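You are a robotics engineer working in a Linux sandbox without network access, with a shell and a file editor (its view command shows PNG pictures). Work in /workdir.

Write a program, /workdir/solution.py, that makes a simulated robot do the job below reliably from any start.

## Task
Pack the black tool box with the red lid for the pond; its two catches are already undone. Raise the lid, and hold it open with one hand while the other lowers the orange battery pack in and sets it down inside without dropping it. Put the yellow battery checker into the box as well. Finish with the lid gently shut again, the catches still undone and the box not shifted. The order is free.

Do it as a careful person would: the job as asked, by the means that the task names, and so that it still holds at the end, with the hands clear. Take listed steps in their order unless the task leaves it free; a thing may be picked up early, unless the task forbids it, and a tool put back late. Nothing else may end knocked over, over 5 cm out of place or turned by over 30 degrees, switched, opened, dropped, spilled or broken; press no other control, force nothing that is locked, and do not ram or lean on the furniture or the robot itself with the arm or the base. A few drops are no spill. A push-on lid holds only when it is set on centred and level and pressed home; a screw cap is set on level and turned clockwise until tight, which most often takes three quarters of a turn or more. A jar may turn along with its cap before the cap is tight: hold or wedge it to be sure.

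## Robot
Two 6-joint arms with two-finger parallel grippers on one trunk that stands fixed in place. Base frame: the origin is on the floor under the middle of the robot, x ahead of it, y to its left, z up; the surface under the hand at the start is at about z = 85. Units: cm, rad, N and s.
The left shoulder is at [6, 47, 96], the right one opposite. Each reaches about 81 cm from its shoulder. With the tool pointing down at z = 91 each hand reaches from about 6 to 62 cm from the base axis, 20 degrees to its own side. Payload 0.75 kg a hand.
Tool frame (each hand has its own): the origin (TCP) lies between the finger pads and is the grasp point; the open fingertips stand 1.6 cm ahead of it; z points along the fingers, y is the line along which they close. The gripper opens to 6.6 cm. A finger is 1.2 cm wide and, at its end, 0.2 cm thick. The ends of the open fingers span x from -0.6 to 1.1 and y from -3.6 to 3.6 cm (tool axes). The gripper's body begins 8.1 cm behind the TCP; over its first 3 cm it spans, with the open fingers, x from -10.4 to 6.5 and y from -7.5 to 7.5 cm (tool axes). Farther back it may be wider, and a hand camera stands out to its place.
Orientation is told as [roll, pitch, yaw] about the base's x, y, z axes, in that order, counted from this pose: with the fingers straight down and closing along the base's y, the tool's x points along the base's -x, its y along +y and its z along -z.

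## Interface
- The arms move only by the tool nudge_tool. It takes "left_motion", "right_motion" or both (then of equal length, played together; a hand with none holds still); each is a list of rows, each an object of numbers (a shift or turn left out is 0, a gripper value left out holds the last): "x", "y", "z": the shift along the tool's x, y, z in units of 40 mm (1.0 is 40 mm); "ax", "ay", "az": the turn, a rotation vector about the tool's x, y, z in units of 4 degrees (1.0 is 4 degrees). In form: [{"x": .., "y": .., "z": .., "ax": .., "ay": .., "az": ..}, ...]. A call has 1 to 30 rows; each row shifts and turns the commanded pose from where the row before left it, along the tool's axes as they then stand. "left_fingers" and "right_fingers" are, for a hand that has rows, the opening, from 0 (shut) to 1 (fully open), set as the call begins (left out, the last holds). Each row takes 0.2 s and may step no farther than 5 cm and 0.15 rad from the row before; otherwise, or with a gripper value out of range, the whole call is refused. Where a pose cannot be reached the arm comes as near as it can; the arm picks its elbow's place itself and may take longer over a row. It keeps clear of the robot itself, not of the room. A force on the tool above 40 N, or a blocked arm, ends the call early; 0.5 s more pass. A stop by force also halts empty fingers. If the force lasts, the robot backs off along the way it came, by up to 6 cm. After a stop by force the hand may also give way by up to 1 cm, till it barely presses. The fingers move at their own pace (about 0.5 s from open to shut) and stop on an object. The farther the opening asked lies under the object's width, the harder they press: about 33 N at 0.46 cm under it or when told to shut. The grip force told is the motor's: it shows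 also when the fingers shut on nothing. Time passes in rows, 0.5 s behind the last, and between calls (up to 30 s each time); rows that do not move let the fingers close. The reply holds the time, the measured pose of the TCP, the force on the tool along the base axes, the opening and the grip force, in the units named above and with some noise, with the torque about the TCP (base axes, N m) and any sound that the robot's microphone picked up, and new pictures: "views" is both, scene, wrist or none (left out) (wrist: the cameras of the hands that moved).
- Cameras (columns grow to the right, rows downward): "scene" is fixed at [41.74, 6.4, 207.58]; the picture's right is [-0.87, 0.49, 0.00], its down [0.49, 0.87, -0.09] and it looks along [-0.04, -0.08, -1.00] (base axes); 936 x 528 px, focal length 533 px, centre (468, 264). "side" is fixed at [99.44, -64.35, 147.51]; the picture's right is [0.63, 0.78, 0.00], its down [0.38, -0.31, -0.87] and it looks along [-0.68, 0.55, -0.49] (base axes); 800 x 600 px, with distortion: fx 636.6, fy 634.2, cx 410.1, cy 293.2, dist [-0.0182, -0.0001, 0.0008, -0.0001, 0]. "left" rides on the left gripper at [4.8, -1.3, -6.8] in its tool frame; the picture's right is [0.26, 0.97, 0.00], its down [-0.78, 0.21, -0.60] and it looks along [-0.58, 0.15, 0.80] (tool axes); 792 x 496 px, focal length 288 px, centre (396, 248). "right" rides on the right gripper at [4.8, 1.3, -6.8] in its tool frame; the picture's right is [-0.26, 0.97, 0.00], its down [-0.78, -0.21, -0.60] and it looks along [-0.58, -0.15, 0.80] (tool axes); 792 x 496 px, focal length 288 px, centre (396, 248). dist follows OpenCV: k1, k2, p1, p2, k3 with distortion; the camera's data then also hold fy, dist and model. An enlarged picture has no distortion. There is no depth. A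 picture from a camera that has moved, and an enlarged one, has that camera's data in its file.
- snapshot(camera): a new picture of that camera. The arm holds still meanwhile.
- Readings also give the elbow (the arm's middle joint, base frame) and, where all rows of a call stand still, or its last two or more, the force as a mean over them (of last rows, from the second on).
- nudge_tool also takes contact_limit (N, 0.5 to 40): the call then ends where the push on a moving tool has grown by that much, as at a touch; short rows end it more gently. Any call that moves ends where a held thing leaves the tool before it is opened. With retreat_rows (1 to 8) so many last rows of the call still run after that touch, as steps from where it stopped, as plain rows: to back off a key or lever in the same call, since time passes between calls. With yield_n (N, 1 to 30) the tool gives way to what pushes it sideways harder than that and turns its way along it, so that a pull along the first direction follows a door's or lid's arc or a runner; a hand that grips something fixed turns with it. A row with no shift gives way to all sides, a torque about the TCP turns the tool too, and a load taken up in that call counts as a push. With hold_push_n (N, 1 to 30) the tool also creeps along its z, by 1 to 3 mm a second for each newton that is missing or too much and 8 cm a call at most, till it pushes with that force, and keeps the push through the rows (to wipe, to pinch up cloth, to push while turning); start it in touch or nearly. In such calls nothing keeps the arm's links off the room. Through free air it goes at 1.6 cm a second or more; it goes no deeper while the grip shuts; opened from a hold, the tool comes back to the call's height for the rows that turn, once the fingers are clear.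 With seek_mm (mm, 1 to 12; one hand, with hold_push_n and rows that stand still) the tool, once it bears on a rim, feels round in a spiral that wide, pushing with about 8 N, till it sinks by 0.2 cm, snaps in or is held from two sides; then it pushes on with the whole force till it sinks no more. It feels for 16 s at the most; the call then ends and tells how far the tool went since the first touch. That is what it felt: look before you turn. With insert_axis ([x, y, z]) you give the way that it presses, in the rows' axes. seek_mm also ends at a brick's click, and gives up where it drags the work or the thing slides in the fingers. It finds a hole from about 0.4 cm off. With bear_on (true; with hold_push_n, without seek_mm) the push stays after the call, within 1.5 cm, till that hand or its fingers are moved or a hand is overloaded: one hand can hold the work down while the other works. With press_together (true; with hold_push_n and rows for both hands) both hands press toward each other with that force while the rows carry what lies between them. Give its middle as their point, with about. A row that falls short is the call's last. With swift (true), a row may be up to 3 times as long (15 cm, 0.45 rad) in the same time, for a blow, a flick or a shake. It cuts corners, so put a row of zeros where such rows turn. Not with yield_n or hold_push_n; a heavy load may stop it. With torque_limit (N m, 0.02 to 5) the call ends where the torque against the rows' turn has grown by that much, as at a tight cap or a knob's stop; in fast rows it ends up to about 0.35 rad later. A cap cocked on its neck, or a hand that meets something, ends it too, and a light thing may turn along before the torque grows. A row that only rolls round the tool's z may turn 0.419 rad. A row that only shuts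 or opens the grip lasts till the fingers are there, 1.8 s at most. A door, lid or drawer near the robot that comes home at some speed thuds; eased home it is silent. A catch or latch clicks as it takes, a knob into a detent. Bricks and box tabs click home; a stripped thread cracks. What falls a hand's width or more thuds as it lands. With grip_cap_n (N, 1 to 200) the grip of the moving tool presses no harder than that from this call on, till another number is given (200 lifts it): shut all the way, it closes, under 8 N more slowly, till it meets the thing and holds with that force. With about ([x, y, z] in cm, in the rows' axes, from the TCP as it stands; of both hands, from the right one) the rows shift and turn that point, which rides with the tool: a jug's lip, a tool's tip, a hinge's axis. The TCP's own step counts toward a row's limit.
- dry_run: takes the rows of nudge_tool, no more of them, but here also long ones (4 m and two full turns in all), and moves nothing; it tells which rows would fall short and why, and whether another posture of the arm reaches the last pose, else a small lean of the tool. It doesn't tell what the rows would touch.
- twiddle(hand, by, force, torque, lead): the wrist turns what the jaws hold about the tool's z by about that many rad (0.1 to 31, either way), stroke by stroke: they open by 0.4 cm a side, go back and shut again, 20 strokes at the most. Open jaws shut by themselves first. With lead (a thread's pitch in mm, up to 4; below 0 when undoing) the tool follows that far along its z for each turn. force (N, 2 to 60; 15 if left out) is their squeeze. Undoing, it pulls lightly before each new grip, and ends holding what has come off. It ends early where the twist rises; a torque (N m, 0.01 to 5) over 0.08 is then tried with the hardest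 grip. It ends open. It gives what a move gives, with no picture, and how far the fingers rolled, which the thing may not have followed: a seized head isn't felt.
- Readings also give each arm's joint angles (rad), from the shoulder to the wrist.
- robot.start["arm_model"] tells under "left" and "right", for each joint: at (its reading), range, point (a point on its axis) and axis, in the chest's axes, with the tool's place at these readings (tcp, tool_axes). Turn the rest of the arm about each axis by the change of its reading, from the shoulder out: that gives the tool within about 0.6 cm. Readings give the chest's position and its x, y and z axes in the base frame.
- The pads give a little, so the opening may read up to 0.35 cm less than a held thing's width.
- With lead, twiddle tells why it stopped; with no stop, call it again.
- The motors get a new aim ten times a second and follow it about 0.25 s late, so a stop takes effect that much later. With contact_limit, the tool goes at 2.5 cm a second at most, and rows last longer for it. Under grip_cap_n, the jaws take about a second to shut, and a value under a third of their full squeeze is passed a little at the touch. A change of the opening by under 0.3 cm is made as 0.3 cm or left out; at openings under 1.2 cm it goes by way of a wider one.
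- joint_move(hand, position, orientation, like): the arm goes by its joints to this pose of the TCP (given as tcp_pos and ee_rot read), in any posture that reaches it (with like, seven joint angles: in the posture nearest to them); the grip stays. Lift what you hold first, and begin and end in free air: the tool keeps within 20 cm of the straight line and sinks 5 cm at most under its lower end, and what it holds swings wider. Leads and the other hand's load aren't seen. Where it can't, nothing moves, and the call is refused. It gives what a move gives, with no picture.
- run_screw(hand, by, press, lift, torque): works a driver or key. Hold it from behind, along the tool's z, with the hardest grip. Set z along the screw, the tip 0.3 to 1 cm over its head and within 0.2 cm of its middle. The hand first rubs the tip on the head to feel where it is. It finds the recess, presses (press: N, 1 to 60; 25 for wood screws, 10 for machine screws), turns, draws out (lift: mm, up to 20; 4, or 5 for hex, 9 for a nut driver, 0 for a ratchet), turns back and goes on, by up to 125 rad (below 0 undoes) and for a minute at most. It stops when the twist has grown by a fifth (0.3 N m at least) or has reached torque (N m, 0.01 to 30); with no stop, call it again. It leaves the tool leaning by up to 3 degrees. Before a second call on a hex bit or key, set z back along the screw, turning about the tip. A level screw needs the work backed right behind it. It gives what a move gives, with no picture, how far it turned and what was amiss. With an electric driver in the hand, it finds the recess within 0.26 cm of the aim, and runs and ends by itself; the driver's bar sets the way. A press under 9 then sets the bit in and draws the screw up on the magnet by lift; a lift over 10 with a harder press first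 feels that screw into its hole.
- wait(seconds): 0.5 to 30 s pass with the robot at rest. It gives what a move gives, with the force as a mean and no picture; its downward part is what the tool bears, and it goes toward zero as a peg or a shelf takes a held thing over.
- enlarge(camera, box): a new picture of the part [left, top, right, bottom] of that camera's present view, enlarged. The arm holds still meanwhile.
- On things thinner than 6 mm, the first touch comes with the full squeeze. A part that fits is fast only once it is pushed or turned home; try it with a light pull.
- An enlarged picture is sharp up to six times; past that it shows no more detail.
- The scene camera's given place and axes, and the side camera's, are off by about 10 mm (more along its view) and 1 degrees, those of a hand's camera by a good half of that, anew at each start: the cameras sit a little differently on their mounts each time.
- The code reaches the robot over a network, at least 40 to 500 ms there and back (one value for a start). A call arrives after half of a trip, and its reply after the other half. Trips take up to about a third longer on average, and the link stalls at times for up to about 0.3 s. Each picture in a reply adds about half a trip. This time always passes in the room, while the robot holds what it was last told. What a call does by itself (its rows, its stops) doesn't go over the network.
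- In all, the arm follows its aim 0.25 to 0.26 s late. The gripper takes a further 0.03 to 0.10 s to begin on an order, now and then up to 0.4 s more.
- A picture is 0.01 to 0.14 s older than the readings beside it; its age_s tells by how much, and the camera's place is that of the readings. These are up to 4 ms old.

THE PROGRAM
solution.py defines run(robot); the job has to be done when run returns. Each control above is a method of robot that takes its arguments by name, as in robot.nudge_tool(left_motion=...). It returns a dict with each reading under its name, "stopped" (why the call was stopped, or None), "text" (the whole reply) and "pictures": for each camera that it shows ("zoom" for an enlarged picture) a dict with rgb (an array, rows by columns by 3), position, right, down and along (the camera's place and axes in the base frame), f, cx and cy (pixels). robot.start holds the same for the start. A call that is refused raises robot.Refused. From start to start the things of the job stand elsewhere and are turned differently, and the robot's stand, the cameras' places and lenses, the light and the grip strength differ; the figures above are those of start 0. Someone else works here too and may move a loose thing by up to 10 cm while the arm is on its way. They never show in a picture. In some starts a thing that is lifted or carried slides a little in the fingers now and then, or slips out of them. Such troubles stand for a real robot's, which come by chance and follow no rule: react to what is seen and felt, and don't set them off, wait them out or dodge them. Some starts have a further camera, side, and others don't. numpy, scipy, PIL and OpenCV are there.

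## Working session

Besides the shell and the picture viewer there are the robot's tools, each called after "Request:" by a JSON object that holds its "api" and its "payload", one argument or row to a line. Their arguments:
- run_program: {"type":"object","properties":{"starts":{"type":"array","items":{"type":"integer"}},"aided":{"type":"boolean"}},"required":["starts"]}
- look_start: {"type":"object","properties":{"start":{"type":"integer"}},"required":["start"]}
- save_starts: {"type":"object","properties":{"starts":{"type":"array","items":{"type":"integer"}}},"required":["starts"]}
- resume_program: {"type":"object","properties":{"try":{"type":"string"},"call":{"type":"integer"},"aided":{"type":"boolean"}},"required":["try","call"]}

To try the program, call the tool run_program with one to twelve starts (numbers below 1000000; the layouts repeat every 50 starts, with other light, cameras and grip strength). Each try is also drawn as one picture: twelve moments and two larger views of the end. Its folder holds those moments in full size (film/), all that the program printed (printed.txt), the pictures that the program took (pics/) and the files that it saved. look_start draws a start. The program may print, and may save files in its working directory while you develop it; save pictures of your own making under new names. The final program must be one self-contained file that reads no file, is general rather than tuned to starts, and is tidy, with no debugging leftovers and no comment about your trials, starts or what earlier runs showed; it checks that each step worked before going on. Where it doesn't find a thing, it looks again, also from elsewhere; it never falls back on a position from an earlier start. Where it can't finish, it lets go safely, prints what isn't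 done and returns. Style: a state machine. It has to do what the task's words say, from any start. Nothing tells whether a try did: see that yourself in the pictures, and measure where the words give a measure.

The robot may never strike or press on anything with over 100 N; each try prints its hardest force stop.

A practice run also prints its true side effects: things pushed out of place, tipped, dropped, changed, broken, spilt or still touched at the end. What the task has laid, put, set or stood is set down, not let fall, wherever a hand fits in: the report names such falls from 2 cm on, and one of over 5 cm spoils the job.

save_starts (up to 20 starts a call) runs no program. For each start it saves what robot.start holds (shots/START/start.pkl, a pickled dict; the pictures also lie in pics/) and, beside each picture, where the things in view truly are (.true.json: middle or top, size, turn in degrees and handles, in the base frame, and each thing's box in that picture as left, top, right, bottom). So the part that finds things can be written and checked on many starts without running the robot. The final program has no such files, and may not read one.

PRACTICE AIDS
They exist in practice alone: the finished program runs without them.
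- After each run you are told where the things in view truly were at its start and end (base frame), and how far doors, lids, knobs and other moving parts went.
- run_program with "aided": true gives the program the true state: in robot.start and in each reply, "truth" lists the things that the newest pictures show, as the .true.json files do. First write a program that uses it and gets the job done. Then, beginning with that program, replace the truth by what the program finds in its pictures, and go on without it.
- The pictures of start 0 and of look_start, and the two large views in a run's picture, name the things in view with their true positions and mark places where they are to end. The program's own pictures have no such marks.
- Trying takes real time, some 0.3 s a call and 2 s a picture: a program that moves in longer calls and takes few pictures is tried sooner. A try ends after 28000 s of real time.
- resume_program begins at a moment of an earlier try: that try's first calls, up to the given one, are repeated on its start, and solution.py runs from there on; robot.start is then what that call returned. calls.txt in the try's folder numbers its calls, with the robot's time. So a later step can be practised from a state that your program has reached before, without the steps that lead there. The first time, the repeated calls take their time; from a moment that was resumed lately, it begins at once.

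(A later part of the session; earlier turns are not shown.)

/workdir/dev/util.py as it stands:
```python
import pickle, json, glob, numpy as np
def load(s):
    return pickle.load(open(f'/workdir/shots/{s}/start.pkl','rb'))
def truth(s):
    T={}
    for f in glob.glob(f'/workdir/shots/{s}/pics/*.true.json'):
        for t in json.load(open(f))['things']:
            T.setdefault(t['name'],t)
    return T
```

```bash
cd /workdir/dev; python3 -c "
from util import *
np.set_printoptions(suppress=True,precision=2)
for s in range(40):
    T=truth(s); st=load(s); P=st['pictures']
    L=T['tool box lid']
    print(s, st['left_tcp_pos'],st['right_tcp_pos'][1],st['chest position'],P['scene']['position'],P['scene']['along'],P['scene']['f'],P['scene']['rgb'].shape[:2],'side' in P and P['side']['position'], T.get('vice jaw',{}).get('centre'), L['handles'],L['pivot'],L['shut_open'], P['left']['f'])
print(set(n for s in range(40) for n in truth(s)))
"
python3 -c "
from util import *
import cv2
for k in range(0,40,8):
    ims=[]
    for s in range(k,k+8):
        im=load(s)['pictures']['scene']['rgb'][:,:,::-1].copy()
        im=cv2.resize(im,(800,451),interpolation=cv2.INTER_AREA)
        cv2.putText(im,str(s),(10,30),0,1,(0,255,0),2)
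        ims.append(im)
    cv2.imwrite(f'm{k}.jpg',np.vstack([np.hstack(ims[i:i+2]) for i in range(0,8,2)]))
"
```

```text
0 [30.03, 47.0, 115.78] -46.97 [-0.0, 0.02, 95.98] [ 41.74   6.4  207.58] [-0.04 -0.08 -1.  ] 532.6 (528, 936) [ 99.44 -64.35 147.51] [28.0, -72.0, 92.0] [[54.4, -9.9, 98.0]] [32.7, -10.9, 97.4] [0.0, 105.0] 288.3
1 [30.07, 47.0, 115.78] -46.97 [-0.0, 0.0, 95.99] [ 14.63  -6.47 205.1 ] [ 0.16  0.09 -0.98] 631.8 (528, 936) [-40.62  61.5  133.83] [23.0, -67.0, 92.0] [[29.9, 0.0, 98.0]] [51.6, 0.0, 97.4] [0.0, 105.0] 288.3
2 [30.03, 47.04, 115.81] -46.98 [0.01, 0.01, 95.99] [  9.27   0.85 205.15] [ 0.2  -0.05 -0.98] 725.3 (528, 936) [109.46  48.13 138.68] [23.0, -72.0, 92.0] [[32.1, -7.6, 98.0]] [53.8, -8.0, 97.4] [0.0, 105.0] 288.3
3 [30.06, 47.04, 115.81] -46.96 [0.01, -0.01, 96.0] [ 68.9   -6.72 194.32] [-0.39  0.05 -0.92] 714.5 (528, 936) [114.46 -33.31 133.72] [23.0, -67.0, 92.0] [[50.2, -2.5, 98.0]] [28.5, -0.7, 97.4] [0.0, 105.0] 288.3
4 [30.05, 46.96, 115.79] -47.0 [-0.02, -0.01, 95.99] [ 11.01  -8.99 204.29] [ 0.25  0.05 -0.97] 725.3 (528, 936) [119.35  32.44 148.99] [28.0, -72.0, 92.0] [[54.0, -5.7, 98.0]] [32.3, -4.6, 97.4] [0.0, 105.0] 288.3
5 [30.0, 46.97, 115.81] -47.04 [-0.01, 0.01, 95.99] [-10.16  -5.16 199.68] [ 0.36  0.04 -0.93] 725.3 (528, 936) [112.36  22.37 148.  ] [23.0, -67.0, 92.0] [[26.1, 1.7, 98.0]] [47.2, 6.8, 97.4] [0.0, 105.0] 288.3
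6 [30.04, 47.0, 115.82] -46.98 [0.01, -0.01, 96.0] [ 16.27  15.76 199.51] [ 0.07 -0.2  -0.98] 491.7 (528, 936) [119.14 -12.42 135.98] [28.0, -72.0, 92.0] [[34.1, -1.4, 98.0]] [55.8, -1.4, 97.4] [0.0, 105.0] 288.3
7 [30.0, 47.02, 115.8] -46.95 [0.01, -0.02, 96.0] [ 15.97   6.63 199.92] [ 0.22 -0.06 -0.97] 694.2 (528, 936) [117.85  10.51 144.82] [33.0, -67.0, 92.0] [[33.5, 0.5, 98.0]] [54.4, -5.6, 97.4] [0.0, 105.0] 288.3
8 [30.06, 46.98, 115.8] -46.98 [0.01, 0.01, 96.02] [ 71.88  24.35 226.89] [-0.35 -0.2  -0.92] 725.3 (528, 936) [106.41  44.56 126.21] [23.0, -67.0, 92.0] [[48.8, 9.8, 98.0]] [27.3, 7.0, 97.4] [0.0, 105.0] 288.3
9 [30.02, 47.03, 115.78] -47.01 [-0.0, 0.0, 96.0] [ 58.34  -9.57 199.5 ] [-0.25  0.04 -0.97] 648.0 (528, 936) [119.92 -32.71 132.52] [28.0, -62.0, 92.0] [[44.2, -14.7, 98.0]] [42.0, 6.8, 97.4] [0.0, 105.0] 288.3
10 [30.04, 46.97, 115.77] -47.02 [0.01, -0.0, 96.0] [ -0.19   7.59 196.83] [ 0.34 -0.07 -0.94] 714.2 (528, 936) [108.97  33.62 139.5 ] [28.0, -67.0, 92.0] [[29.7, -0.5, 98.0]] [51.4, -0.3, 97.4] [0.0, 105.0] 288.3
11 [30.05, 46.98, 115.82] -47.0 [-0.01, 0.02, 96.0] [  8.78  13.08 201.15] [ 0.2  -0.1  -0.97] 689.5 (528, 936) [-50.63  85.81 162.87] [28.0, -62.0, 92.0] [[29.6, 2.1, 98.0]] [50.9, 5.8, 97.4] [0.0, 105.0] 288.3
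12 [30.06, 46.99, 115.75] -47.01 [-0.01, 0.03, 95.99] [  4.8   -0.07 201.43] [ 0.24  0.03 -0.97] 725.3 (528, 936) [118.09  22.42 134.93] [28.0, -67.0, 92.0] [[31.1, -5.9, 98.0]] [52.8, -4.1, 97.4] [0.0, 105.0] 288.3
13 [30.03, 47.0, 115.79] -47.0 [-0.01, 0.0, 95.99] [ 43.81   8.12 205.15] [-0.17 -0.15 -0.97] 725.3 (528, 936) [ 94.59 -68.86 136.23] [23.0, -72.0, 92.0] [[40.7, -7.3, 98.0]] [38.2, -28.8, 97.4] [0.0, 105.0] 288.3
14 [30.03, 47.0, 115.78] -46.97 [-0.0, 0.01, 95.99] [ 11.35   1.3  200.12] [ 0.17  0.04 -0.98] 721.8 (528, 936) [115.72 -11.56 138.69] [28.0, -72.0, 92.0] [[30.3, -2.1, 98.0]] [51.8, -5.2, 97.4] [0.0, 105.0] 288.3
15 [30.01, 47.0, 115.77] -47.05 [-0.02, 0.0, 96.0] [ 37.36  -0.48 202.66] [-0.07 -0.04 -1.  ] 725.3 (528, 936) [ 97.34  51.02 145.59] [23.0, -72.0, 92.0] [[47.0, -7.7, 98.0]] [25.3, -7.7, 97.4] [0.0, 105.0] 288.3
16 [30.02, 46.95, 115.84] -47.0 [-0.01, 0.0, 95.97] [ 20.62  -7.22 202.38] [-0.01  0.04 -1.  ] 725.3 (528, 936) [101.54  40.23 134.65] [23.0, -67.0, 92.0] [[24.3, 5.2, 98.0]] [46.0, 5.0, 97.4] [0.0, 105.0] 288.3
17 [30.06, 47.0, 115.81] -46.99 [-0.01, 0.01, 96.02] [ 35.85 -23.15 200.1 ] [-0.    0.24 -0.97] 612.2 (528, 936) [121.34 -26.03 144.37] [28.0, -62.0, 92.0] [[42.3, -11.6, 98.0]] [41.7, 10.1, 97.4] [0.0, 105.0] 288.3
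18 [30.03, 47.06, 115.83] -46.99 [0.01, -0.0, 95.98] [  3.24  25.41 197.47] [ 0.27 -0.25 -0.93] 591.5 (528, 936) [-45.04 -44.98 143.37] [23.0, -72.0, 92.0] [[31.8, -11.4, 98.0]] [53.5, -13.4, 97.4] [0.0, 105.0] 288.3
19 [30.01, 47.02, 115.82] -46.99 [-0.0, -0.01, 95.99] [ -2.   -16.05 198.55] [ 0.34  0.12 -0.93] 716.2 (528, 936) [116.17 -24.09 130.4 ] [23.0, -67.0, 92.0] [[28.8, -7.1, 98.0]] [50.5, -5.7, 97.4] [0.0, 105.0] 288.3
20 [30.03, 46.99, 115.77] -46.95 [-0.01, -0.0, 96.01] [ 39.08  13.65 200.4 ] [-0.22 -0.18 -0.96] 725.3 (528, 936) [113.81  -3.7  139.94] [23.0, -72.0, 92.0] [[51.7, -2.0, 98.0]] [30.0, -3.1, 97.4] [0.0, 105.0] 288.3
21 [30.03, 47.04, 115.79] -46.99 [-0.01, 0.01, 96.0] [ 12.86  -6.09 199.71] [ 0.15 -0.01 -0.99] 725.3 (528, 936) [116.77  18.21 137.26] [28.0, -67.0, 92.0] [[31.0, -4.2, 98.0]] [51.6, 2.7, 97.4] [0.0, 105.0] 288.3
22 [30.02, 46.97, 115.81] -46.97 [-0.02, 0.01, 96.0] [ 12.87   7.24 201.41] [ 0.11 -0.11 -0.99] 534.2 (528, 936) [ 94.26  53.26 137.63] [28.0, -72.0, 92.0] [[26.4, -0.7, 98.0]] [48.1, -1.3, 97.4] [0.0, 105.0] 288.3
23 [30.03, 46.99, 115.82] -47.05 [0.02, -0.02, 96.02] [ -7.87  -2.74 231.2 ] [ 0.32  0.02 -0.95] 725.3 (528, 936) [103.87 -45.89 146.36] [33.0, -67.0, 92.0] [[33.1, 3.5, 98.0]] [54.8, 4.1, 97.4] [0.0, 105.0] 288.3
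24 [30.03, 46.97, 115.79] -46.98 [-0.0, -0.01, 96.01] [ 19.56  -9.07 200.45] [ 0.23  0.06 -0.97] 690.0 (528, 936) [ -8.15  69.85 147.86] [38.0, -72.0, 92.0] [[38.4, 0.7, 98.0]] [60.1, -0.6, 97.4] [0.0, 105.0] 288.3
25 [30.05, 46.99, 115.87] -47.03 [0.01, 0.01, 96.01] [ 29.97  31.11 196.85] [ 0.07 -0.37 -0.93] 546.0 (528, 936) [111.66 -47.75 141.06] [28.0, -62.0, 92.0] [[40.5, 6.4, 98.0]] [44.2, -14.9, 97.4] [0.0, 105.0] 288.3
26 [30.0, 47.01, 115.81] -47.05 [-0.01, -0.0, 95.99] [ -6.94 -18.98 194.39] [ 0.38  0.12 -0.92] 725.3 (528, 936) [109.99   7.23 141.27] [23.0, -72.0, 92.0] [[25.2, -6.4, 98.0]] [46.7, -4.0, 97.4] [0.0, 105.0] 288.3
27 [30.04, 47.07, 115.81] -47.03 [0.01, -0.0, 96.01] [ 42.87  13.07 200.12] [-0.19 -0.13 -0.97] 652.3 (528, 936) [116.31 -18.75 134.75] [23.0, -67.0, 92.0] [[49.2, -3.5, 98.0]] [27.7, -1.3, 97.4] [0.0, 105.0] 288.3
28 [30.04, 46.97, 115.76] -47.01 [-0.0, -0.01, 96.0] [ 22.81  -8.84 201.98] [ 0.13  0.04 -0.99] 725.3 (528, 936) [-12.44 -68.23 147.59] [33.0, -67.0, 92.0] [[39.9, 0.0, 98.0]] [61.6, 0.0, 97.4] [0.0, 105.0] 288.3
29 [30.04, 47.03, 115.75] -46.98 [-0.01, -0.0, 96.02] [ -5.31  10.67 197.56] [ 0.29 -0.07 -0.96] 725.3 (528, 936) [108.85 -24.42 128.12] [23.0, -72.0, 92.0] [[20.6, -4.7, 98.0]] [42.1, -2.3, 97.4] [0.0, 105.0] 288.3
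30 [30.02, 47.05, 115.79] -47.04 [0.0, -0.01, 96.0] [  1.07   3.07 205.59] [ 0.35 -0.03 -0.94] 725.3 (528, 936) [-23.7   68.03 151.66] [33.0, -77.0, 92.0] [[36.4, -4.6, 98.0]] [57.7, -0.9, 97.4] [0.0, 105.0] 288.3
31 [30.02, 47.01, 115.82] -47.04 [-0.01, 0.01, 96.0] [  0.85 -12.12 195.68] [ 0.3   0.05 -0.95] 725.3 (528, 936) [ 33.47  89.29 125.77] [28.0, -67.0, 92.0] [[34.9, 0.0, 98.0]] [56.6, 0.0, 97.4] [0.0, 105.0] 288.3
32 [30.03, 47.05, 115.84] -47.0 [-0.01, 0.0, 96.0] [  7.14 -18.6  203.55] [ 0.24  0.11 -0.96] 716.6 (528, 936) [118.76  14.17 147.46] [28.0, -72.0, 92.0] [[30.6, 3.6, 98.0]] [52.1, 0.9, 97.4] [0.0, 105.0] 288.3
33 [30.05, 46.99, 115.78] -46.98 [-0.0, 0.01, 96.0] [ 61.43 -10.97 201.  ] [-0.31  0.09 -0.95] 725.3 (528, 936) [113.8  -31.53 143.69] [23.0, -67.0, 92.0] [[50.5, 1.5, 98.0]] [28.8, 2.9, 97.4] [0.0, 105.0] 288.3
34 [30.02, 47.03, 115.78] -47.01 [0.01, 0.01, 95.99] [ 55.67  -1.05 200.45] [-0.18  0.06 -0.98] 722.0 (528, 936) [106.62  55.33 132.9 ] [28.0, -67.0, 92.0] [[54.4, -5.8, 98.0]] [33.0, -2.1, 97.4] [0.0, 105.0] 288.3
35 [30.03, 47.03, 115.84] -47.03 [0.01, -0.0, 95.99] [ -7.29  16.59 230.86] [ 0.29 -0.11 -0.95] 725.3 (528, 936) [107.67 -33.76 139.42] [23.0, -72.0, 92.0] [[29.9, -5.0, 98.0]] [51.6, -5.0, 97.4] [0.0, 105.0] 288.3
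36 [30.07, 46.98, 115.79] -46.97 [-0.0, 0.0, 95.98] [ 14.1   -9.06 200.56] [ 0.11  0.05 -0.99] 725.3 (528, 936) [  9.21 -85.21 138.37] [23.0, -72.0, 92.0] [[27.3, -4.7, 98.0]] [49.0, -3.2, 97.4] [0.0, 105.0] 288.3
37 [30.04, 47.01, 115.81] -47.04 [0.01, 0.01, 96.0] [ 57.12   5.34 199.95] [-0.26 -0.09 -0.96] 721.4 (528, 936) [106.92 -44.08 136.73] [23.0, -67.0, 92.0] [[43.6, 5.1, 98.0]] [22.6, -0.4, 97.4] [0.0, 105.0] 288.3
38 [30.04, 47.03, 115.81] -47.03 [0.0, 0.01, 96.01] [ 17.46   5.92 200.01] [ 0.11 -0.07 -0.99] 613.8 (528, 936) [ 54.62 158.36 154.71] [28.0, -67.0, 92.0] [[37.1, -2.5, 98.0]] [58.8, -4.1, 97.4] [0.0, 105.0] 288.3
39 [30.06, 47.04, 115.77] -47.04 [-0.01, -0.01, 96.0] [ 20.07  19.51 198.59] [ 0.15 -0.18 -0.97] 473.3 (528, 936) [122.91  10.44 139.32] [33.0, -67.0, 92.0] [[39.9, 0.0, 98.0]] [61.6, 0.0, 97.4] [0.0, 105.0] 288.3
{'vice jaw', 'port drive shaft', 'deck hatch plate', 'brass nut', 'rudder servo wheel', 'plane push rod', 'radio battery pack', 'tool box lid', 'tray power lead', 'hull end cap', 'right tool box catch', 'rudder push rod', 'vice screw bar', 'battery checker', 'tool box', 'left tool box catch', 'steel parts dish', 'plane servo wheel'}
```

View /workdir/dev/m8.jpg

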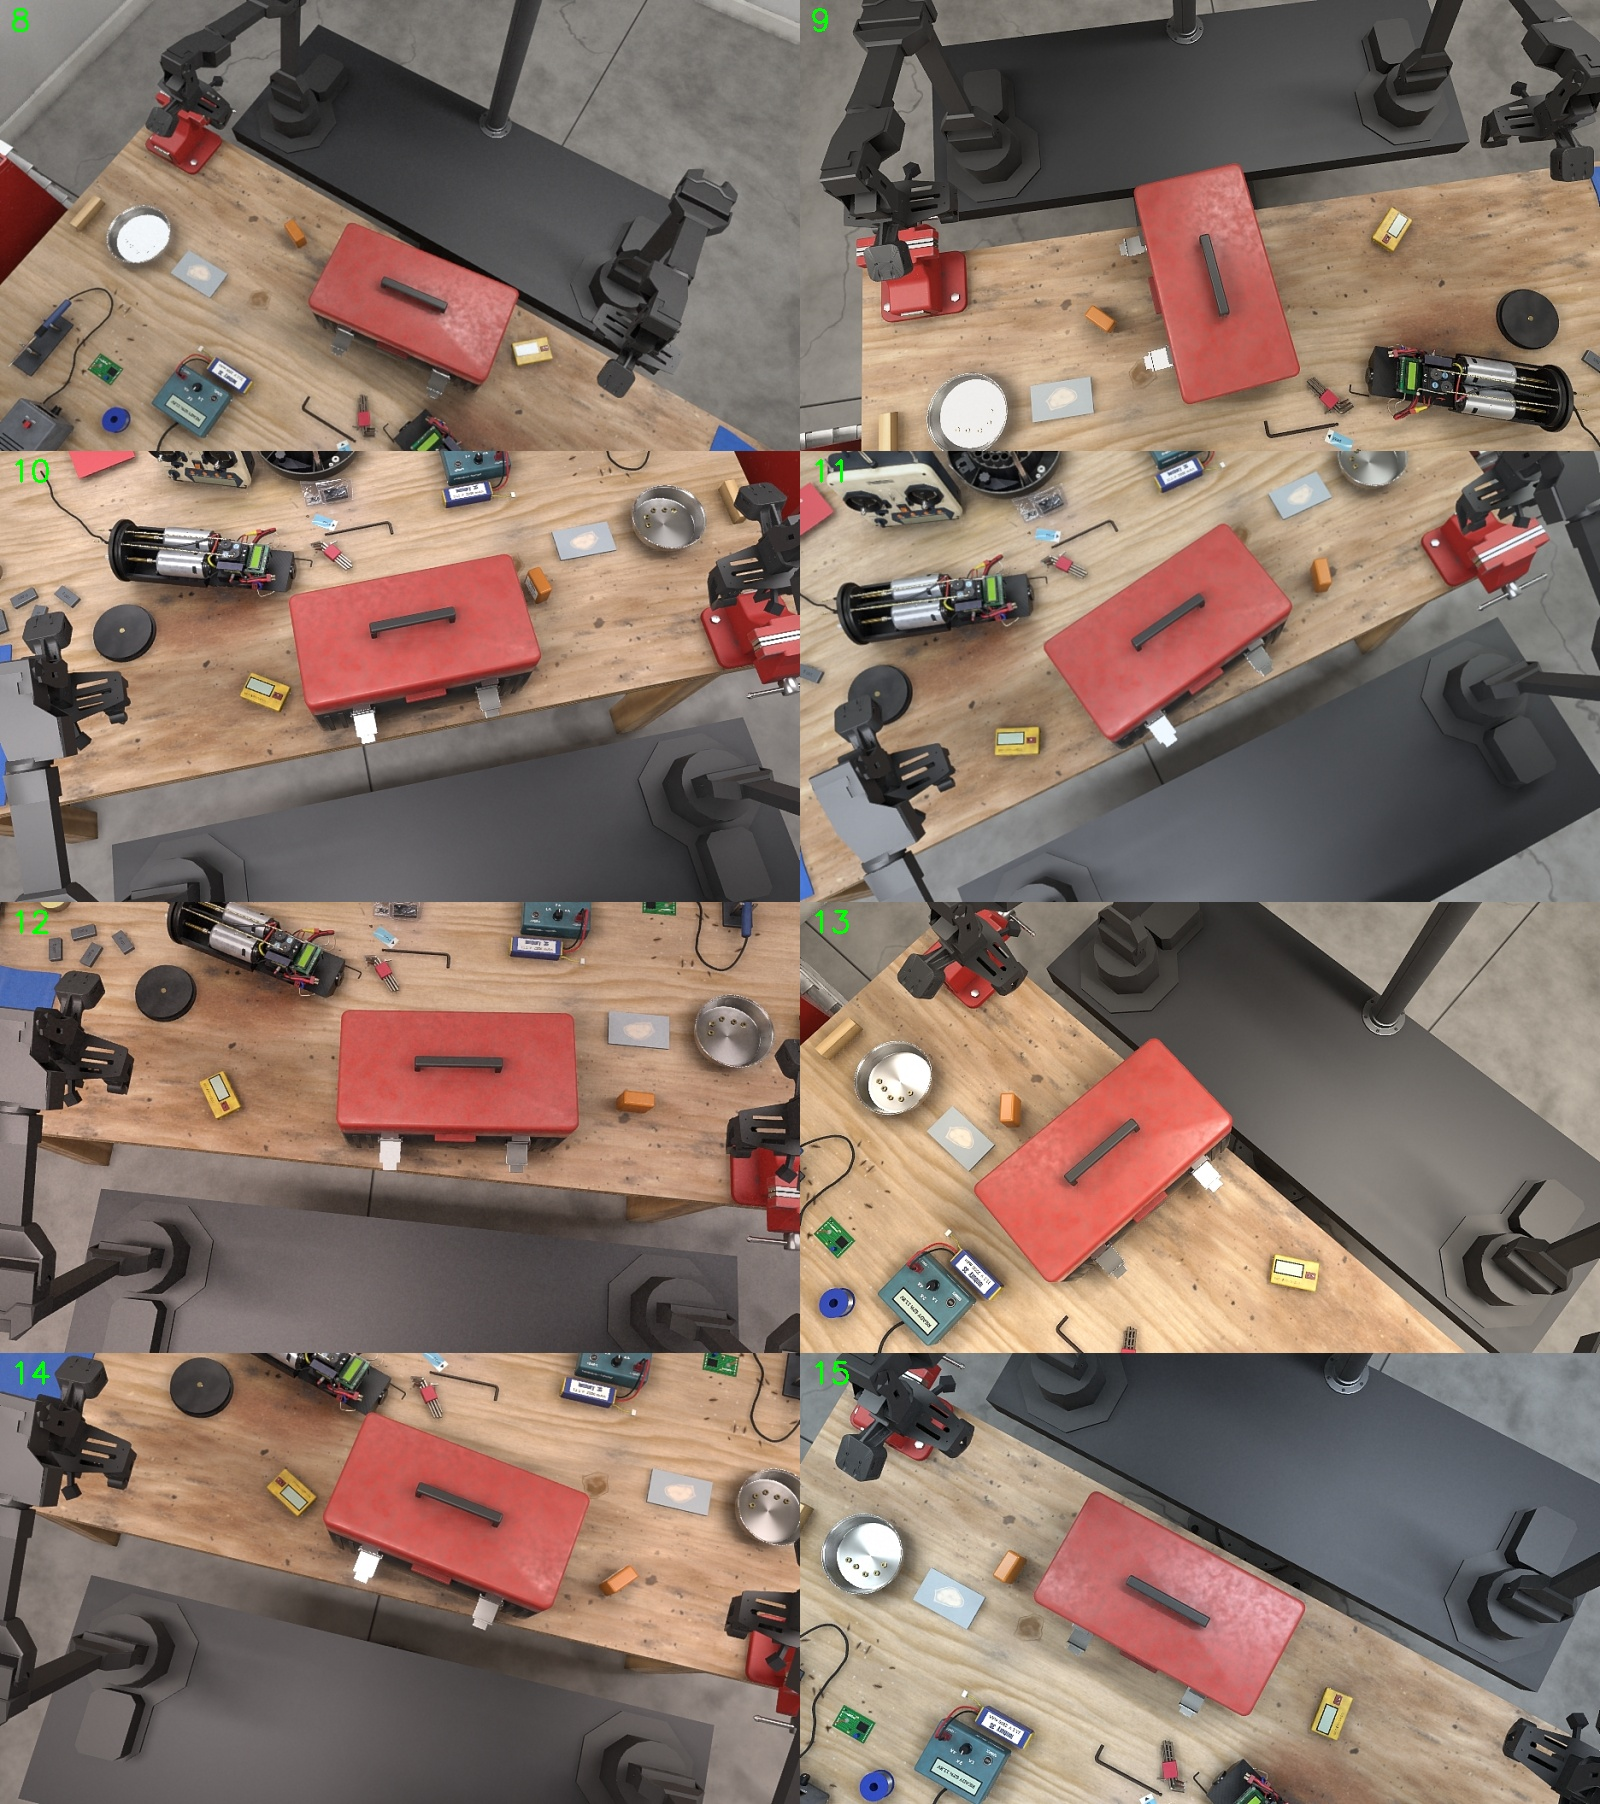

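```bash
cd /workdir; cat > solution.py <<'E'
import numpy as np
def show(r,tag):
    print(tag, r['time_s'], r['stopped'], r['left_tcp_pos'], r['left_ee_rot'], r['left_wrist_force'], r['left_width'], r['left_joint angles'])
def run(robot):
    print([m for m in dir(robot) if not m.startswith('_')])
    print(robot.start.keys())
    r=robot.enlarge(camera='side', box=[290,225,610,465]); print(r['text']); print(r.keys())
    r=robot.enlarge(camera='side', box=[400,240,533,340])
    r=robot.enlarge(camera='side', box=[430,320,600,450])
    r=robot.enlarge(camera='side', box=[0,30,320,270])
    r=robot.enlarge(camera='side', box=[560,0,740,135])
    r=robot.enlarge(camera='scene', box=[220,130,640,366])
    r=robot.nudge_tool(left_motion=[{'x':-0.5}]*5); show(r,'fwd10'); print(r['text'])
    for i in range(3):
        r=robot.nudge_tool(left_motion=[{}]*2); show(r,'still')
    r=robot.nudge_tool(left_motion=[{'x':-0.5}]*5); show(r,'fwd10')
    for i in range(3):
        r=robot.nudge_tool(left_motion=[{'x':-0.05}]); show(r,'fwd.2')
    r=robot.nudge_tool(left_motion=[{'x':0.5}]*10+[{'x':0.15}]); show(r,'back')
    r=robot.nudge_tool(left_motion=[{'ax':1}]*10); show(r,'ax40')
    r=robot.nudge_tool(left_motion=[{'ax':-1}]*10); show(r,'ax-40')
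    r=robot.nudge_tool(left_motion=[{'ay':1}]*10); show(r,'ay40')
    r=robot.nudge_tool(left_motion=[{'az':1}]*10); show(r,'az40')
    r=robot.nudge_tool(left_motion=[{'az':-1}]*10,left_fingers=0,views='both'); show(r,'az-40')
    r=robot.dry_run(left_motion=[{'x':-10}]); print(r)
    r=robot.dry_run(left_motion=[{'x':-1}]); print(r)
    r=robot.joint_move(hand='left',position=[35,35,115],orientation=[0,-0.5,-0.8]); show(r,'jm'); print(r['text'])
    r=robot.wait(seconds=1); show(r,'wait')
E
```

```text
(no output)
```

Request:
{"api": "run_program", "payload": {
  "starts": [0],
  "aided": true
}}

```text
start 0: the program ran to its end; ended at 34 s after 24 calls; force stops 0; side effects: none; picture: runs/003_start0/film.png
truly, at the start (base frame, cm): tool box lid middle [43.5, -10.4, 101.7], turned to -0.0 degrees (shut 0.0, open 105.0); radio battery pack middle [50.0, -43.3, 87.5], turned 104.0 degrees; tool box middle [43.7, -10.4, 91.1], turned 93.0 degrees; battery checker middle [47.4, 34.3, 86.5], turned 81.0 degrees; vice jaw middle [28.0, -72.0, 92.0], slid to 0.0 (shut 0.0, open 8.0); vice screw bar middle [20.5, -72.0, 89.6], turned to 0.0 degrees (shut 0.0, open 200.0); hull end cap middle [58.5, 50.0, 85.8], turned -90.0 degrees; deck hatch plate middle [60.0, -46.0, 85.3], turned -90.0 degrees; left tool box catch middle [56.5, -21.0, 93.7], turned to 100.0 degrees (shut 0.0, open 100.0); brass nut middle [60.2, -59.6, 86.6], turned 2.0 degrees; steel parts dish middle [60.0, -63.0, 87.1], turned -90.0 degrees
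truly, at the end (base frame, cm): tool box lid middle [43.5, -10.4, 101.7], turned to -0.0 degrees (shut 0.0, open 105.0); radio battery pack middle [50.0, -43.3, 87.5], turned 104.0 degrees; tool box middle [43.7, -10.4, 91.1], turned 93.0 degrees; battery checker middle [47.4, 34.3, 86.5], turned 81.0 degrees; vice jaw middle [28.0, -72.0, 92.0], slid to 0.0 (shut 0.0, open 8.0); tray power lead middle [61.2, 20.5, 92.1], turned to 0.0 degrees (shut 0.0, open -25.0); rudder servo wheel middle [65.8, 24.3, 95.4], turned to 0.0 degrees (shut 0.0, open 45.0); vice screw bar middle [20.5, -72.0, 89.6], turned to 0.0 degrees (shut 0.0, open 200.0); rudder push rod middle [69.6, 38.4, 95.9], slid to -0.0 (shut 0.0, open 0.7); plane servo wheel middle [68.2, 25.7, 95.3], turned to -0.0 degrees (shut 0.0, open 45.0); hull end cap middle [58.5, 50.0, 85.8], turned -90.0 degrees; plane push rod middle [72.8, 38.3, 95.8], slid to -0.0 (shut 0.0, open 0.7); submarine drive tray middle [69.3, 31.2, 91.2], turned -90.0 degrees; port drive shaft middle [70.2, 44.6, 92.8], turned to -0.0 degrees (shut 0.0, open 360.0); deck hatch plate middle [60.0, -46.0, 85.3], turned -90.0 degrees; left tool box catch middle [56.5, -21.0, 93.7], turned to 100.0 degrees (shut 0.0, open 100.0)
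truly, parts that move: tool box lid turns from 0 (shut) to 105 (open) degrees: -0 at the start, -0 to -0 on the way, -0 at the end; vice jaw slides from 0 (shut) to 80 (open) mm: 0 at the start, 0 to 0 on the way, 0 at the end; vice screw bar turns from 0 (shut) to 200 (open) degrees: 0 at the start, 0 to 0 on the way, 0 at the end; left tool box catch turns from 0 (shut) to 100 (open) degrees: 100 at the start, 100 to 100 on the way, 100 at the end; rudder push rod slides from 0 (shut) to 7 (open) mm: -0 at the start, -0 to -0 on the way, -0 at the end; port drive shaft turns from 0 (shut) to 360 (open) degrees: -0 at the start, -0 to -0 on the way, -0 at the end; plane push rod slides from 0 (shut) to 7 (open) mm: -0 at the start, -0 to -0 on the way, -0 at the end; rudder servo wheel turns from 0 (shut) to 45 (open) degrees: 0 at the start, 0 to 0 on the way, 0 at the end
0]}, {'name': 'radio battery pack', 'centre': [50.0, -43.3, 87.5], 'size': [5.8, 2.8, 5.1], 'yaw': 104.0, 'tilt': 0, 'foot_top_z': [85.0, 90.1]}, {'name': 'tool box', 'centre': [43.7, -10.4, 91.1], 'size': [40.0, 21.6, 12.3], 'yaw': 93.0, 'tilt': 0, 'foot_top_z': [85.0, 97.3]}, {'name': 'battery checker', 'centre': [47.4, 34.3, 86.5], 'size': [8.4, 5.2, 3.0], 'yaw': 81.0, 'tilt': 0, 'foot_top_z': [85.0, 88.0]}, {'name': 'vice jaw', 'centre': [28.0, -72.0, 92.0], 'moves': 'slides', 'axis': [-1.0, 0.0, 0.0], 'now': 0.0, 'shut_open': [0.0, 8.0]}, {'name': 'vice screw bar', 'centre': [20.5, -72.0, 89.6], 'handles': [[20.3, -72.0, 89.6]], 'moves': 'turns', 'axis': [1.0, 0.0, 0.0], 'pivot': [22.1, -72.0, 89.6], 'now': 0.0, 'shut_open': [0.0, 200.0]}, {'name': 'hull end cap', 'centre': [58.5, 50.0, 85.8], 'size': [12.4, 12.4, 1.7], 'yaw': -90.0, 'tilt': 0, 'foot_top_z': [85.0, 86.7]}, {'name': 'deck hatch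 plate', 'centre': [60.0, -46.0, 85.3], 'size': [12.0, 7.0, 0.6], 'yaw': -90.0, 'tilt': 0, 'foot_top_z': [85.0, 85.6]}, {'name': 'left tool box catch', 'centre': [56.5, -21.0, 93.7], 'handles': [[59.0, -20.9, 92.9]], 'moves': 'turns', 'axis': [-0.04, 1.0, 0.0], 'pivot': [54.6, -21.1, 94.6], 'now': 100.0, 'shut_open': [0.0, 100.0]}, {'name': 'brass nut', 'centre': [60.2, -59.6, 86.6], 'size': [1.1, 1.1, 0.5], 'yaw': 2.0, 'tilt': 0, 'foot_top_z': [86.4, 86.9]}, {'name': 'steel parts dish', 'centre': [60.0, -63.0, 87.1], 'size': [15.0, 14.6, 4.2], 'yaw': -90.0, 'tilt': 0, 'foot_top_z': [85.0, 89.2]}], 'pictures': {}}
jm 32.3 None [35.43, 35.1, 114.27] [-0.016, -0.469, -0.785] [12.4, -2.1, 10.5] 0.0 [0.223, -0.377, 0.0, 1.747, 0.262, 1.382, -0.564]
time_s: 32.3
left_tcp_pos: [35.43, 35.1, 114.27]
left_ee_rot: [-0.016, -0.469, -0.785]
left_wrist_force: [12.4, -2.1, 10.5]
left_wrist_torque: [0.19, 0.25, 0.03]
left_width: 0.0
left_grasp_force: 23.6
left_joint angles: [0.223, -0.377, 0.0, 1.747, 0.262, 1.382, -0.564]
left_elbow: [0.6, 48.2, 126.09]
right_tcp_pos: [30.04, -46.93, 115.76]
right_ee_rot: [0.003, 0.009, -0.003]
right_wrist_force: [0.0, -0.6, -0.2]
right_wrist_torque: [-0.05, 0.02, 0.01]
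right_width: 6.59
right_grasp_force: 0.0
right_joint angles: [-0.002, -0.335, 0.0, 1.587, 0.003, 1.901, 0.003]
right_elbow: [1.79, -47.0, 126.3]
chest position: [-0.0, 0.02, 95.98]
chest axes: [[1.0, 0.0, 0.0], [0.0, 1.0, 0.0], [0.0, 0.0, 1.0]]
wait 34.1 None [35.4, 35.05, 114.24] [-0.016, -0.471, -0.787] [11.8, -1.5, 9.0] 0.0 [0.225, -0.379, 0.0, 1.749, 0.262, 1.381, -0.564]
```

```bash
cd /workdir/runs/003_start0; ls . pics film; cut -c1-420 printed.txt | grep -v '^right_\|^chest' | head -70; cat calls.txt | cut -c1-150; cat pics/*zoom.json | head -c 900
```

```text
.:
calls.txt
film
film.png
pics
printed.txt
solution.py

film:
00_0s.png
01_6s.png
02_6s.png
03_11s.png
04_11s.png
05_19s.png
06_19s.png
07_27s.png
08_27s.png
09_30s.png
10_30s.png
11_34s.png

pics:
000_left.json
000_left.png
000_right.json
000_right.png
000_scene.json
000_scene.png
000_side.json
000_side.png
001_zoom.json
001_zoom.png
002_zoom.json
002_zoom.png
003_zoom.json
003_zoom.png
004_zoom.json
004_zoom.png
005_zoom.json
005_zoom.png
006_zoom.json
006_zoom.png
024_left.json
024_left.png
024_scene.json
024_scene.png
['Refused', 'start']
dict_keys(['stopped', 'text', 'time_s', 'left_tcp_pos', 'left_ee_rot', 'left_wrist_force', 'left_wrist_torque', 'left_width', 'left_grasp_force', 'left_joint angles', 'left_elbow', 'right_tcp_pos', 'right_ee_rot', 'right_wrist_force', 'right_wrist_torque', 'right_width', 'right_grasp_force', 'right_joint angles', 'right_elbow', 'chest position', 'chest axes', 'truth', 'pictures', 'arm_model'])
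2.49 times; it has an f, cx and cy of its own
dict_keys(['stopped', 'text', '2.49 times; it has an f, cx and cy of its own', 'truth', 'pictures'])
fwd10 4.5 None [39.83, 46.94, 115.78] [0.004, 0.009, -0.006] [-14.7, 0.0, -13.6] 6.59 [0.003, -0.01, 0.0, 1.253, -0.003, 1.909, -0.003]
time_s: 4.5
left_tcp_pos: [39.83, 46.94, 115.78]
left_ee_rot: [0.004, 0.009, -0.006]
left_wrist_force: [-14.7, 0.0, -13.6]
left_wrist_torque: [-0.11, -0.27, -0.09]
left_width: 6.59
left_grasp_force: 0.0
left_joint angles: [0.003, -0.01, 0.0, 1.253, -0.003, 1.909, -0.003]
left_elbow: [11.59, 47.0, 126.09]
left joints allow a turn about the tool's z of: [2.967, -2.967]
still 5.7 None [39.92, 46.95, 115.77] [0.004, 0.009, -0.006] [-13.7, -0.5, -10.0] 6.59 [0.003, -0.009, 0.0, 1.25, -0.003, 1.909, -0.003]
still 6.9 None [39.93, 46.95, 115.79] [0.004, 0.009, -0.006] [-11.2, 0.1, -9.1] 6.59 [0.003, -0.009, 0.0, 1.248, -0.003, 1.911, -0.003]
still 8.2 None [39.94, 46.95, 115.8] [0.004, 0.007, -0.006] [-10.0, -0.1, -8.0] 6.59 [0.003, -0.007, 0.0, 1.248, -0.003, 1.911, -0.003]
fwd10 10.0 None [49.99, 46.8, 115.63] [0.003, 0.012, -0.005] [-25.3, -0.1, -18.8] 6.59 [0.005, 0.447, 0.0, 0.595, -0.003, 2.112, -0.002]
fwd.2 11.2 None [50.2, 46.8, 115.65] [0.003, 0.012, -0.005] [-28.2, 0.0, -20.6] 6.59 [0.005, 0.464, 0.0, 0.564, -0.003, 2.126, -0.002]
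fwd.2 12.2 None [50.44, 46.81, 115.65] [0.003, 0.011, -0.005] [-27.4, -0.9, -19.6] 6.59 [0.005, 0.482, 0.0, 0.534, -0.003, 2.138, -0.002]
fwd.2 13.2 None [50.65, 46.85, 115.58] [0.003, 0.012, -0.004] [-27.0, -0.7, -20.2] 6.59 [0.005, 0.496, 0.0, 0.513, -0.003, 2.145, -0.002]
back 16.2 None [30.44, 46.97, 115.66] [0.003, 0.014, -0.003] [13.3, -1.1, 10.0] 6.59 [0.003, -0.319, 0.0, 1.576, -0.003, 1.899, -0.002]
ax40 19.0 None [29.96, 47.07, 116.09] [-0.682, -0.005, 0.002] [2.8, -0.5, 5.2] 6.59 [-0.489, -0.279, 0.0, 1.679, 0.663, 2.004, -0.284]
ax-40 21.8 None [30.25, 46.98, 115.11] [-0.007, 0.037, -0.002] [0.1, 0.8, -7.6] 6.59 [-0.005, -0.318, 0.0, 1.593, 0.007, 1.904, -0.005]
ay40 23.8 None [29.91, 47.01, 115.65] [0.002, 0.352, -0.003] [-13.5, 0.1, -12.6] 6.59 [0.002, -0.136, 0.0, 1.44, -0.002, 2.189, -0.003]
az40 26.7 None [29.93, 46.98, 115.68] [-0.229, 0.269, -0.728] [-5.6, 0.0, -3.4] 6.59 [0.003, -0.134, 0.0, 1.438, -0.003, 2.19, -0.696]
az-40 29.5 None [29.92, 46.98, 115.7] [0.0, 0.354, -0.01] [-11.4, 0.2, -12.0] 0.0 [0.003, -0.133, 0.0, 1.436, -0.002, 2.194, -0.009]
{'stopped': None, 'text': 'left hand would fall short: row 1 (row 1: joint 5 at its end (1 is at the shoulder); short by 22.0 cm and 0.0 rad; no clear posture reaches the last pose from here)', 'left hand would fall short': 'row 1 (row 1: joint 5 at its end (1 is at the shoulder); short by 22.0 cm and 0.0 rad; no clear posture reaches the last pose from here)', 'truth': [{'name': 'tool box lid', 'centre': [43.5, -10.
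{'stopped': None, 'text': 'every row is in reach', 'every row is in reach': '', 'truth': [{'name': 'tool box lid', 'centre': [43.5, -10.4, 101.7], 'handles': [[54.4, -9.9, 98.0]], 'moves': 'turns', 'axis': [0.04, -1.0, 0.0], 'pivot': [32.7, -10.9, 97.4], 'now': -0.0, 'shut_open': [0.0, 105.0]}, {'name': 'radio battery pack', 'centre': [50.0, -43.3, 87.5], 'size': [5.8, 2.8, 5.1], 'yaw': 104.0, 'tilt': 0, 'foot_top_z'
jm 32.3 None [35.43, 35.1, 114.27] [-0.016, -0.469, -0.785] [12.4, -2.1, 10.5] 0.0 [0.223, -0.377, 0.0, 1.747, 0.262, 1.382, -0.564]
time_s: 32.3
left_tcp_pos: [35.43, 35.1, 114.27]
left_ee_rot: [-0.016, -0.469, -0.785]
left_wrist_force: [12.4, -2.1, 10.5]
left_wrist_torque: [0.19, 0.25, 0.03]
left_width: 0.0
left_grasp_force: 23.6
left_joint angles: [0.223, -0.377, 0.0, 1.747, 0.262, 1.382, -0.564]
left_elbow: [0.6, 48.2, 126.09]
wait 34.1 None [35.4, 35.05, 114.24] [-0.016, -0.471, -0.787] [11.8, -1.5, 9.0] 0.0 [0.225, -0.379, 0.0, 1.749, 0.262, 1.381, -0.564]
1 0.2 s enlarge
2 0.7 s enlarge
3 1.1 s enlarge
4 1.6 s enlarge
5 2.0 s enlarge
6 2.5 s enlarge
7 4.5 s nudge_tool
8 5.7 s nudge_tool
9 6.9 s nudge_tool
10 8.2 s nudge_tool
11 10.0 s nudge_tool
12 11.2 s nudge_tool
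13 12.2 s nudge_tool
14 13.2 s nudge_tool
15 16.2 s nudge_tool
16 19.0 s nudge_tool
17 21.8 s nudge_tool
18 23.8 s nudge_tool
19 26.7 s nudge_tool
20 29.5 s nudge_tool
21 30.1 s dry_run
22 30.4 s dry_run
23 32.3 s joint_move
24 34.1 s wait
{"position": [99.44, -64.35, 147.51], "right": [0.6295, 0.777, 0.0], "down": [0.3842, -0.3112, -0.8692], "along": [-0.6754, 0.5471, -0.4944], "f": 1585.5, "cx": 300.1, "cy": 171.0, "age_s": 0.035}{"position": [99.44, -64.35, 147.51], "right": [0.6295, 0.777, 0.0], "down": [0.3842, -0.3112, -0.8692], "along": [-0.6754, 0.5471, -0.4944], "f": 3811.8, "cx": 61.9, "cy": 319.9, "age_s": 0.03}{"position": [99.44, -64.35, 147.51], "right": [0.6295, 0.777, 0.0], "down": [0.3842, -0.3112, -0.8692], "along": [-0.6754, 0.5471, -0.4944], "f": 2929.4, "cx": -83.9, "cy": -124.0, "age_s": 0.041}{"position": [99.44, -64.35, 147.51], "right": [0.6295, 0.777, 0.0], "down": [0.3842, -0.3112, -0.8692], "along": [-0.6754, 0.5471, -0.4944], "f": 1568.2, "cx": 1021.8, "cy": 659.0, "age_s": 0.026}{"position": [99.44, -64.35, 147.51], "right": [0.6295, 0.777, 0.0], "down": [0.3842, -0.3112, -0.8692], "along": [-
```

```bash
cd /workdir/runs/003_start0/pics; python3 -c "
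import cv2,numpy as np
ims=[cv2.resize(cv2.imread(f'00{i}_zoom.png'),(800,600)) for i in (1,2,3,4)]
cv2.imwrite('/workdir/dev/a.jpg',np.vstack([np.hstack(ims[:2]),np.hstack(ims[2:])]))
"
```

```text
(no output)
```

View /workdir/dev/a.jpg

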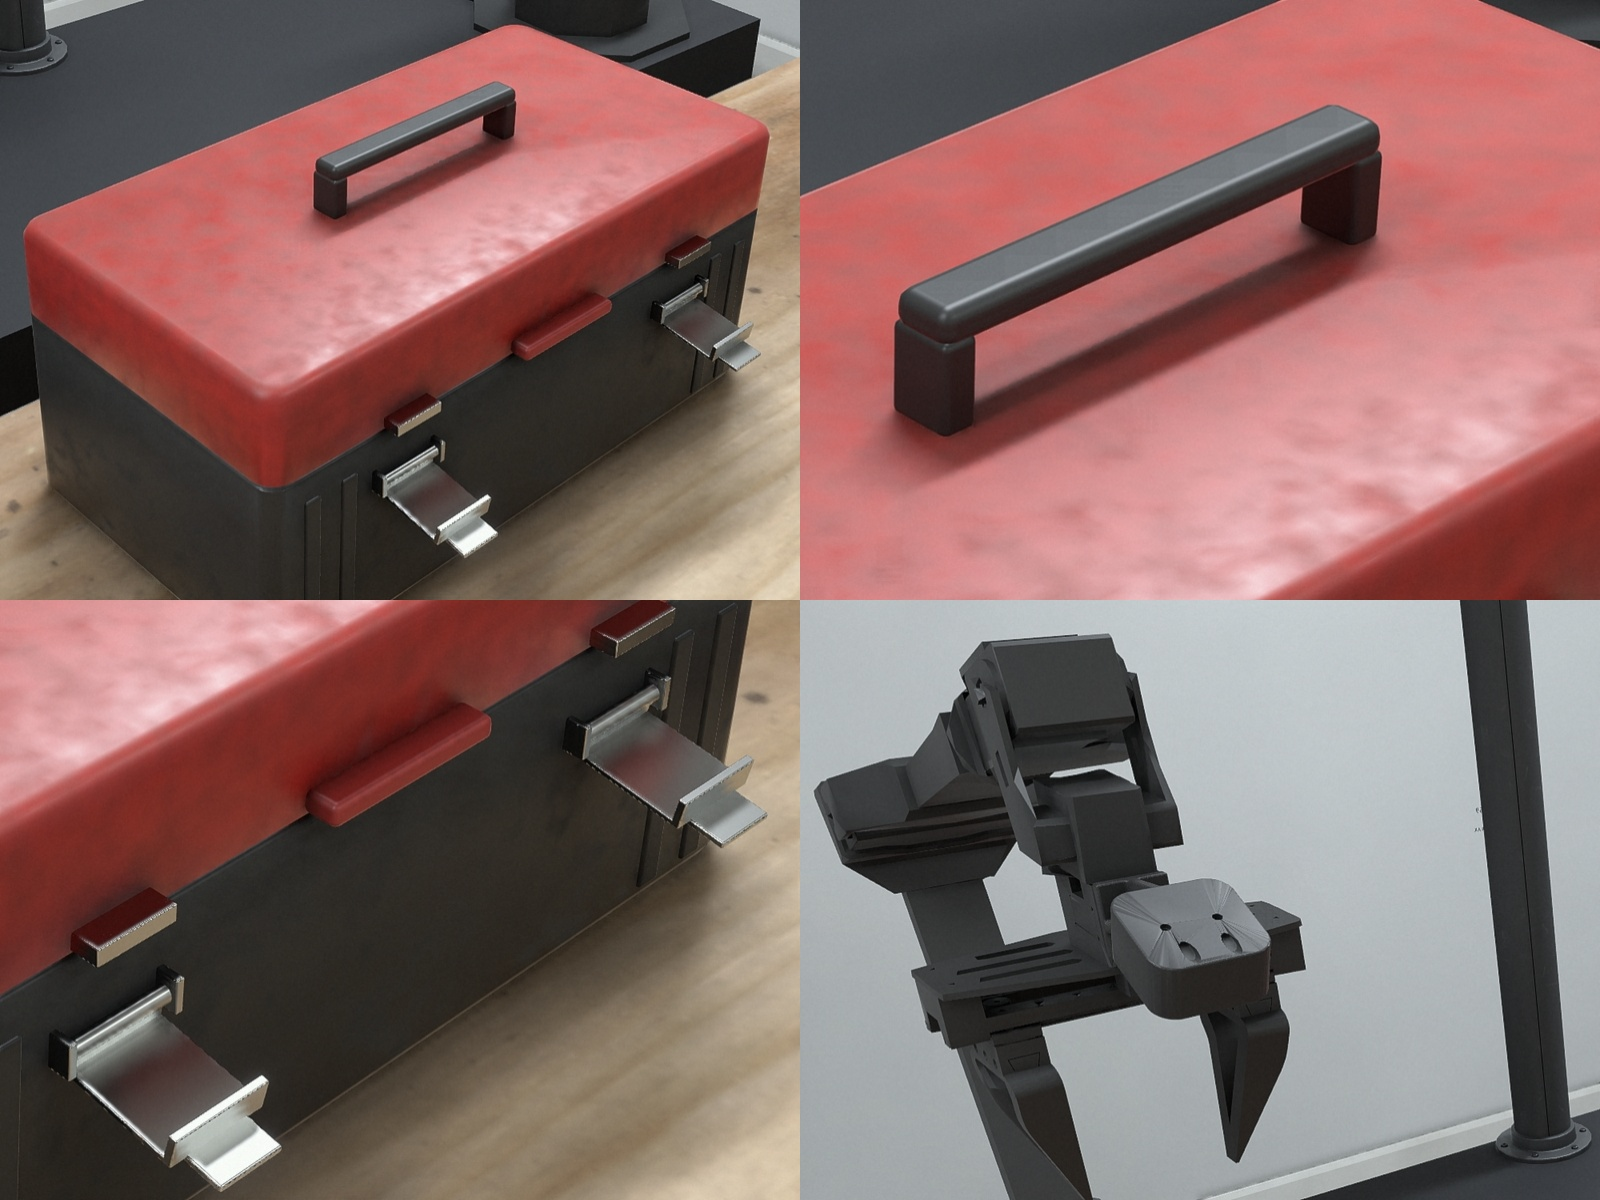

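```bash
cd /workdir; cat > solution.py <<'E'
import numpy as np
def run(robot):
    P=robot.start['pictures']['side']
    def proj(p):
        d=np.array(p)-P['position']; z=d@P['along']
        return np.array([P['cx']+P['f']*d@P['right']/z, P['cy']+P['f']*d@P['down']/z]), P['f']/z
    def zoom(p,half):
        c,s=proj(p); h=half*s
        b=[int(max(0,c[0]-h*4/3)),int(max(0,c[1]-h)),int(min(800,c[0]+h*4/3)),int(min(600,c[1]+h))]
        try: robot.enlarge(camera='side',box=b)
        except robot.Refused as e: print(e)
    T={t['name']:t for t in robot.start['truth']}
    zoom(T['tool box']['centre']+np.array([0,0,4]),20)
    robot.joint_move(hand='left',position=[30,30,108],orientation=[0,0,0])
    zoom([30,30,118],16)
    robot.nudge_tool(left_motion=[{'az':4.5}]*5,views='wrist')
    zoom([30,30,118],16)
    robot.nudge_tool(left_motion=[{}]*3,left_fingers=0,views='wrist')
    zoom([30,30,118],16)
    robot.nudge_tool(left_motion=[{'az':-4.5}]*5)
    zoom([30,30,118],16)
E
```

```text
(no output)
```

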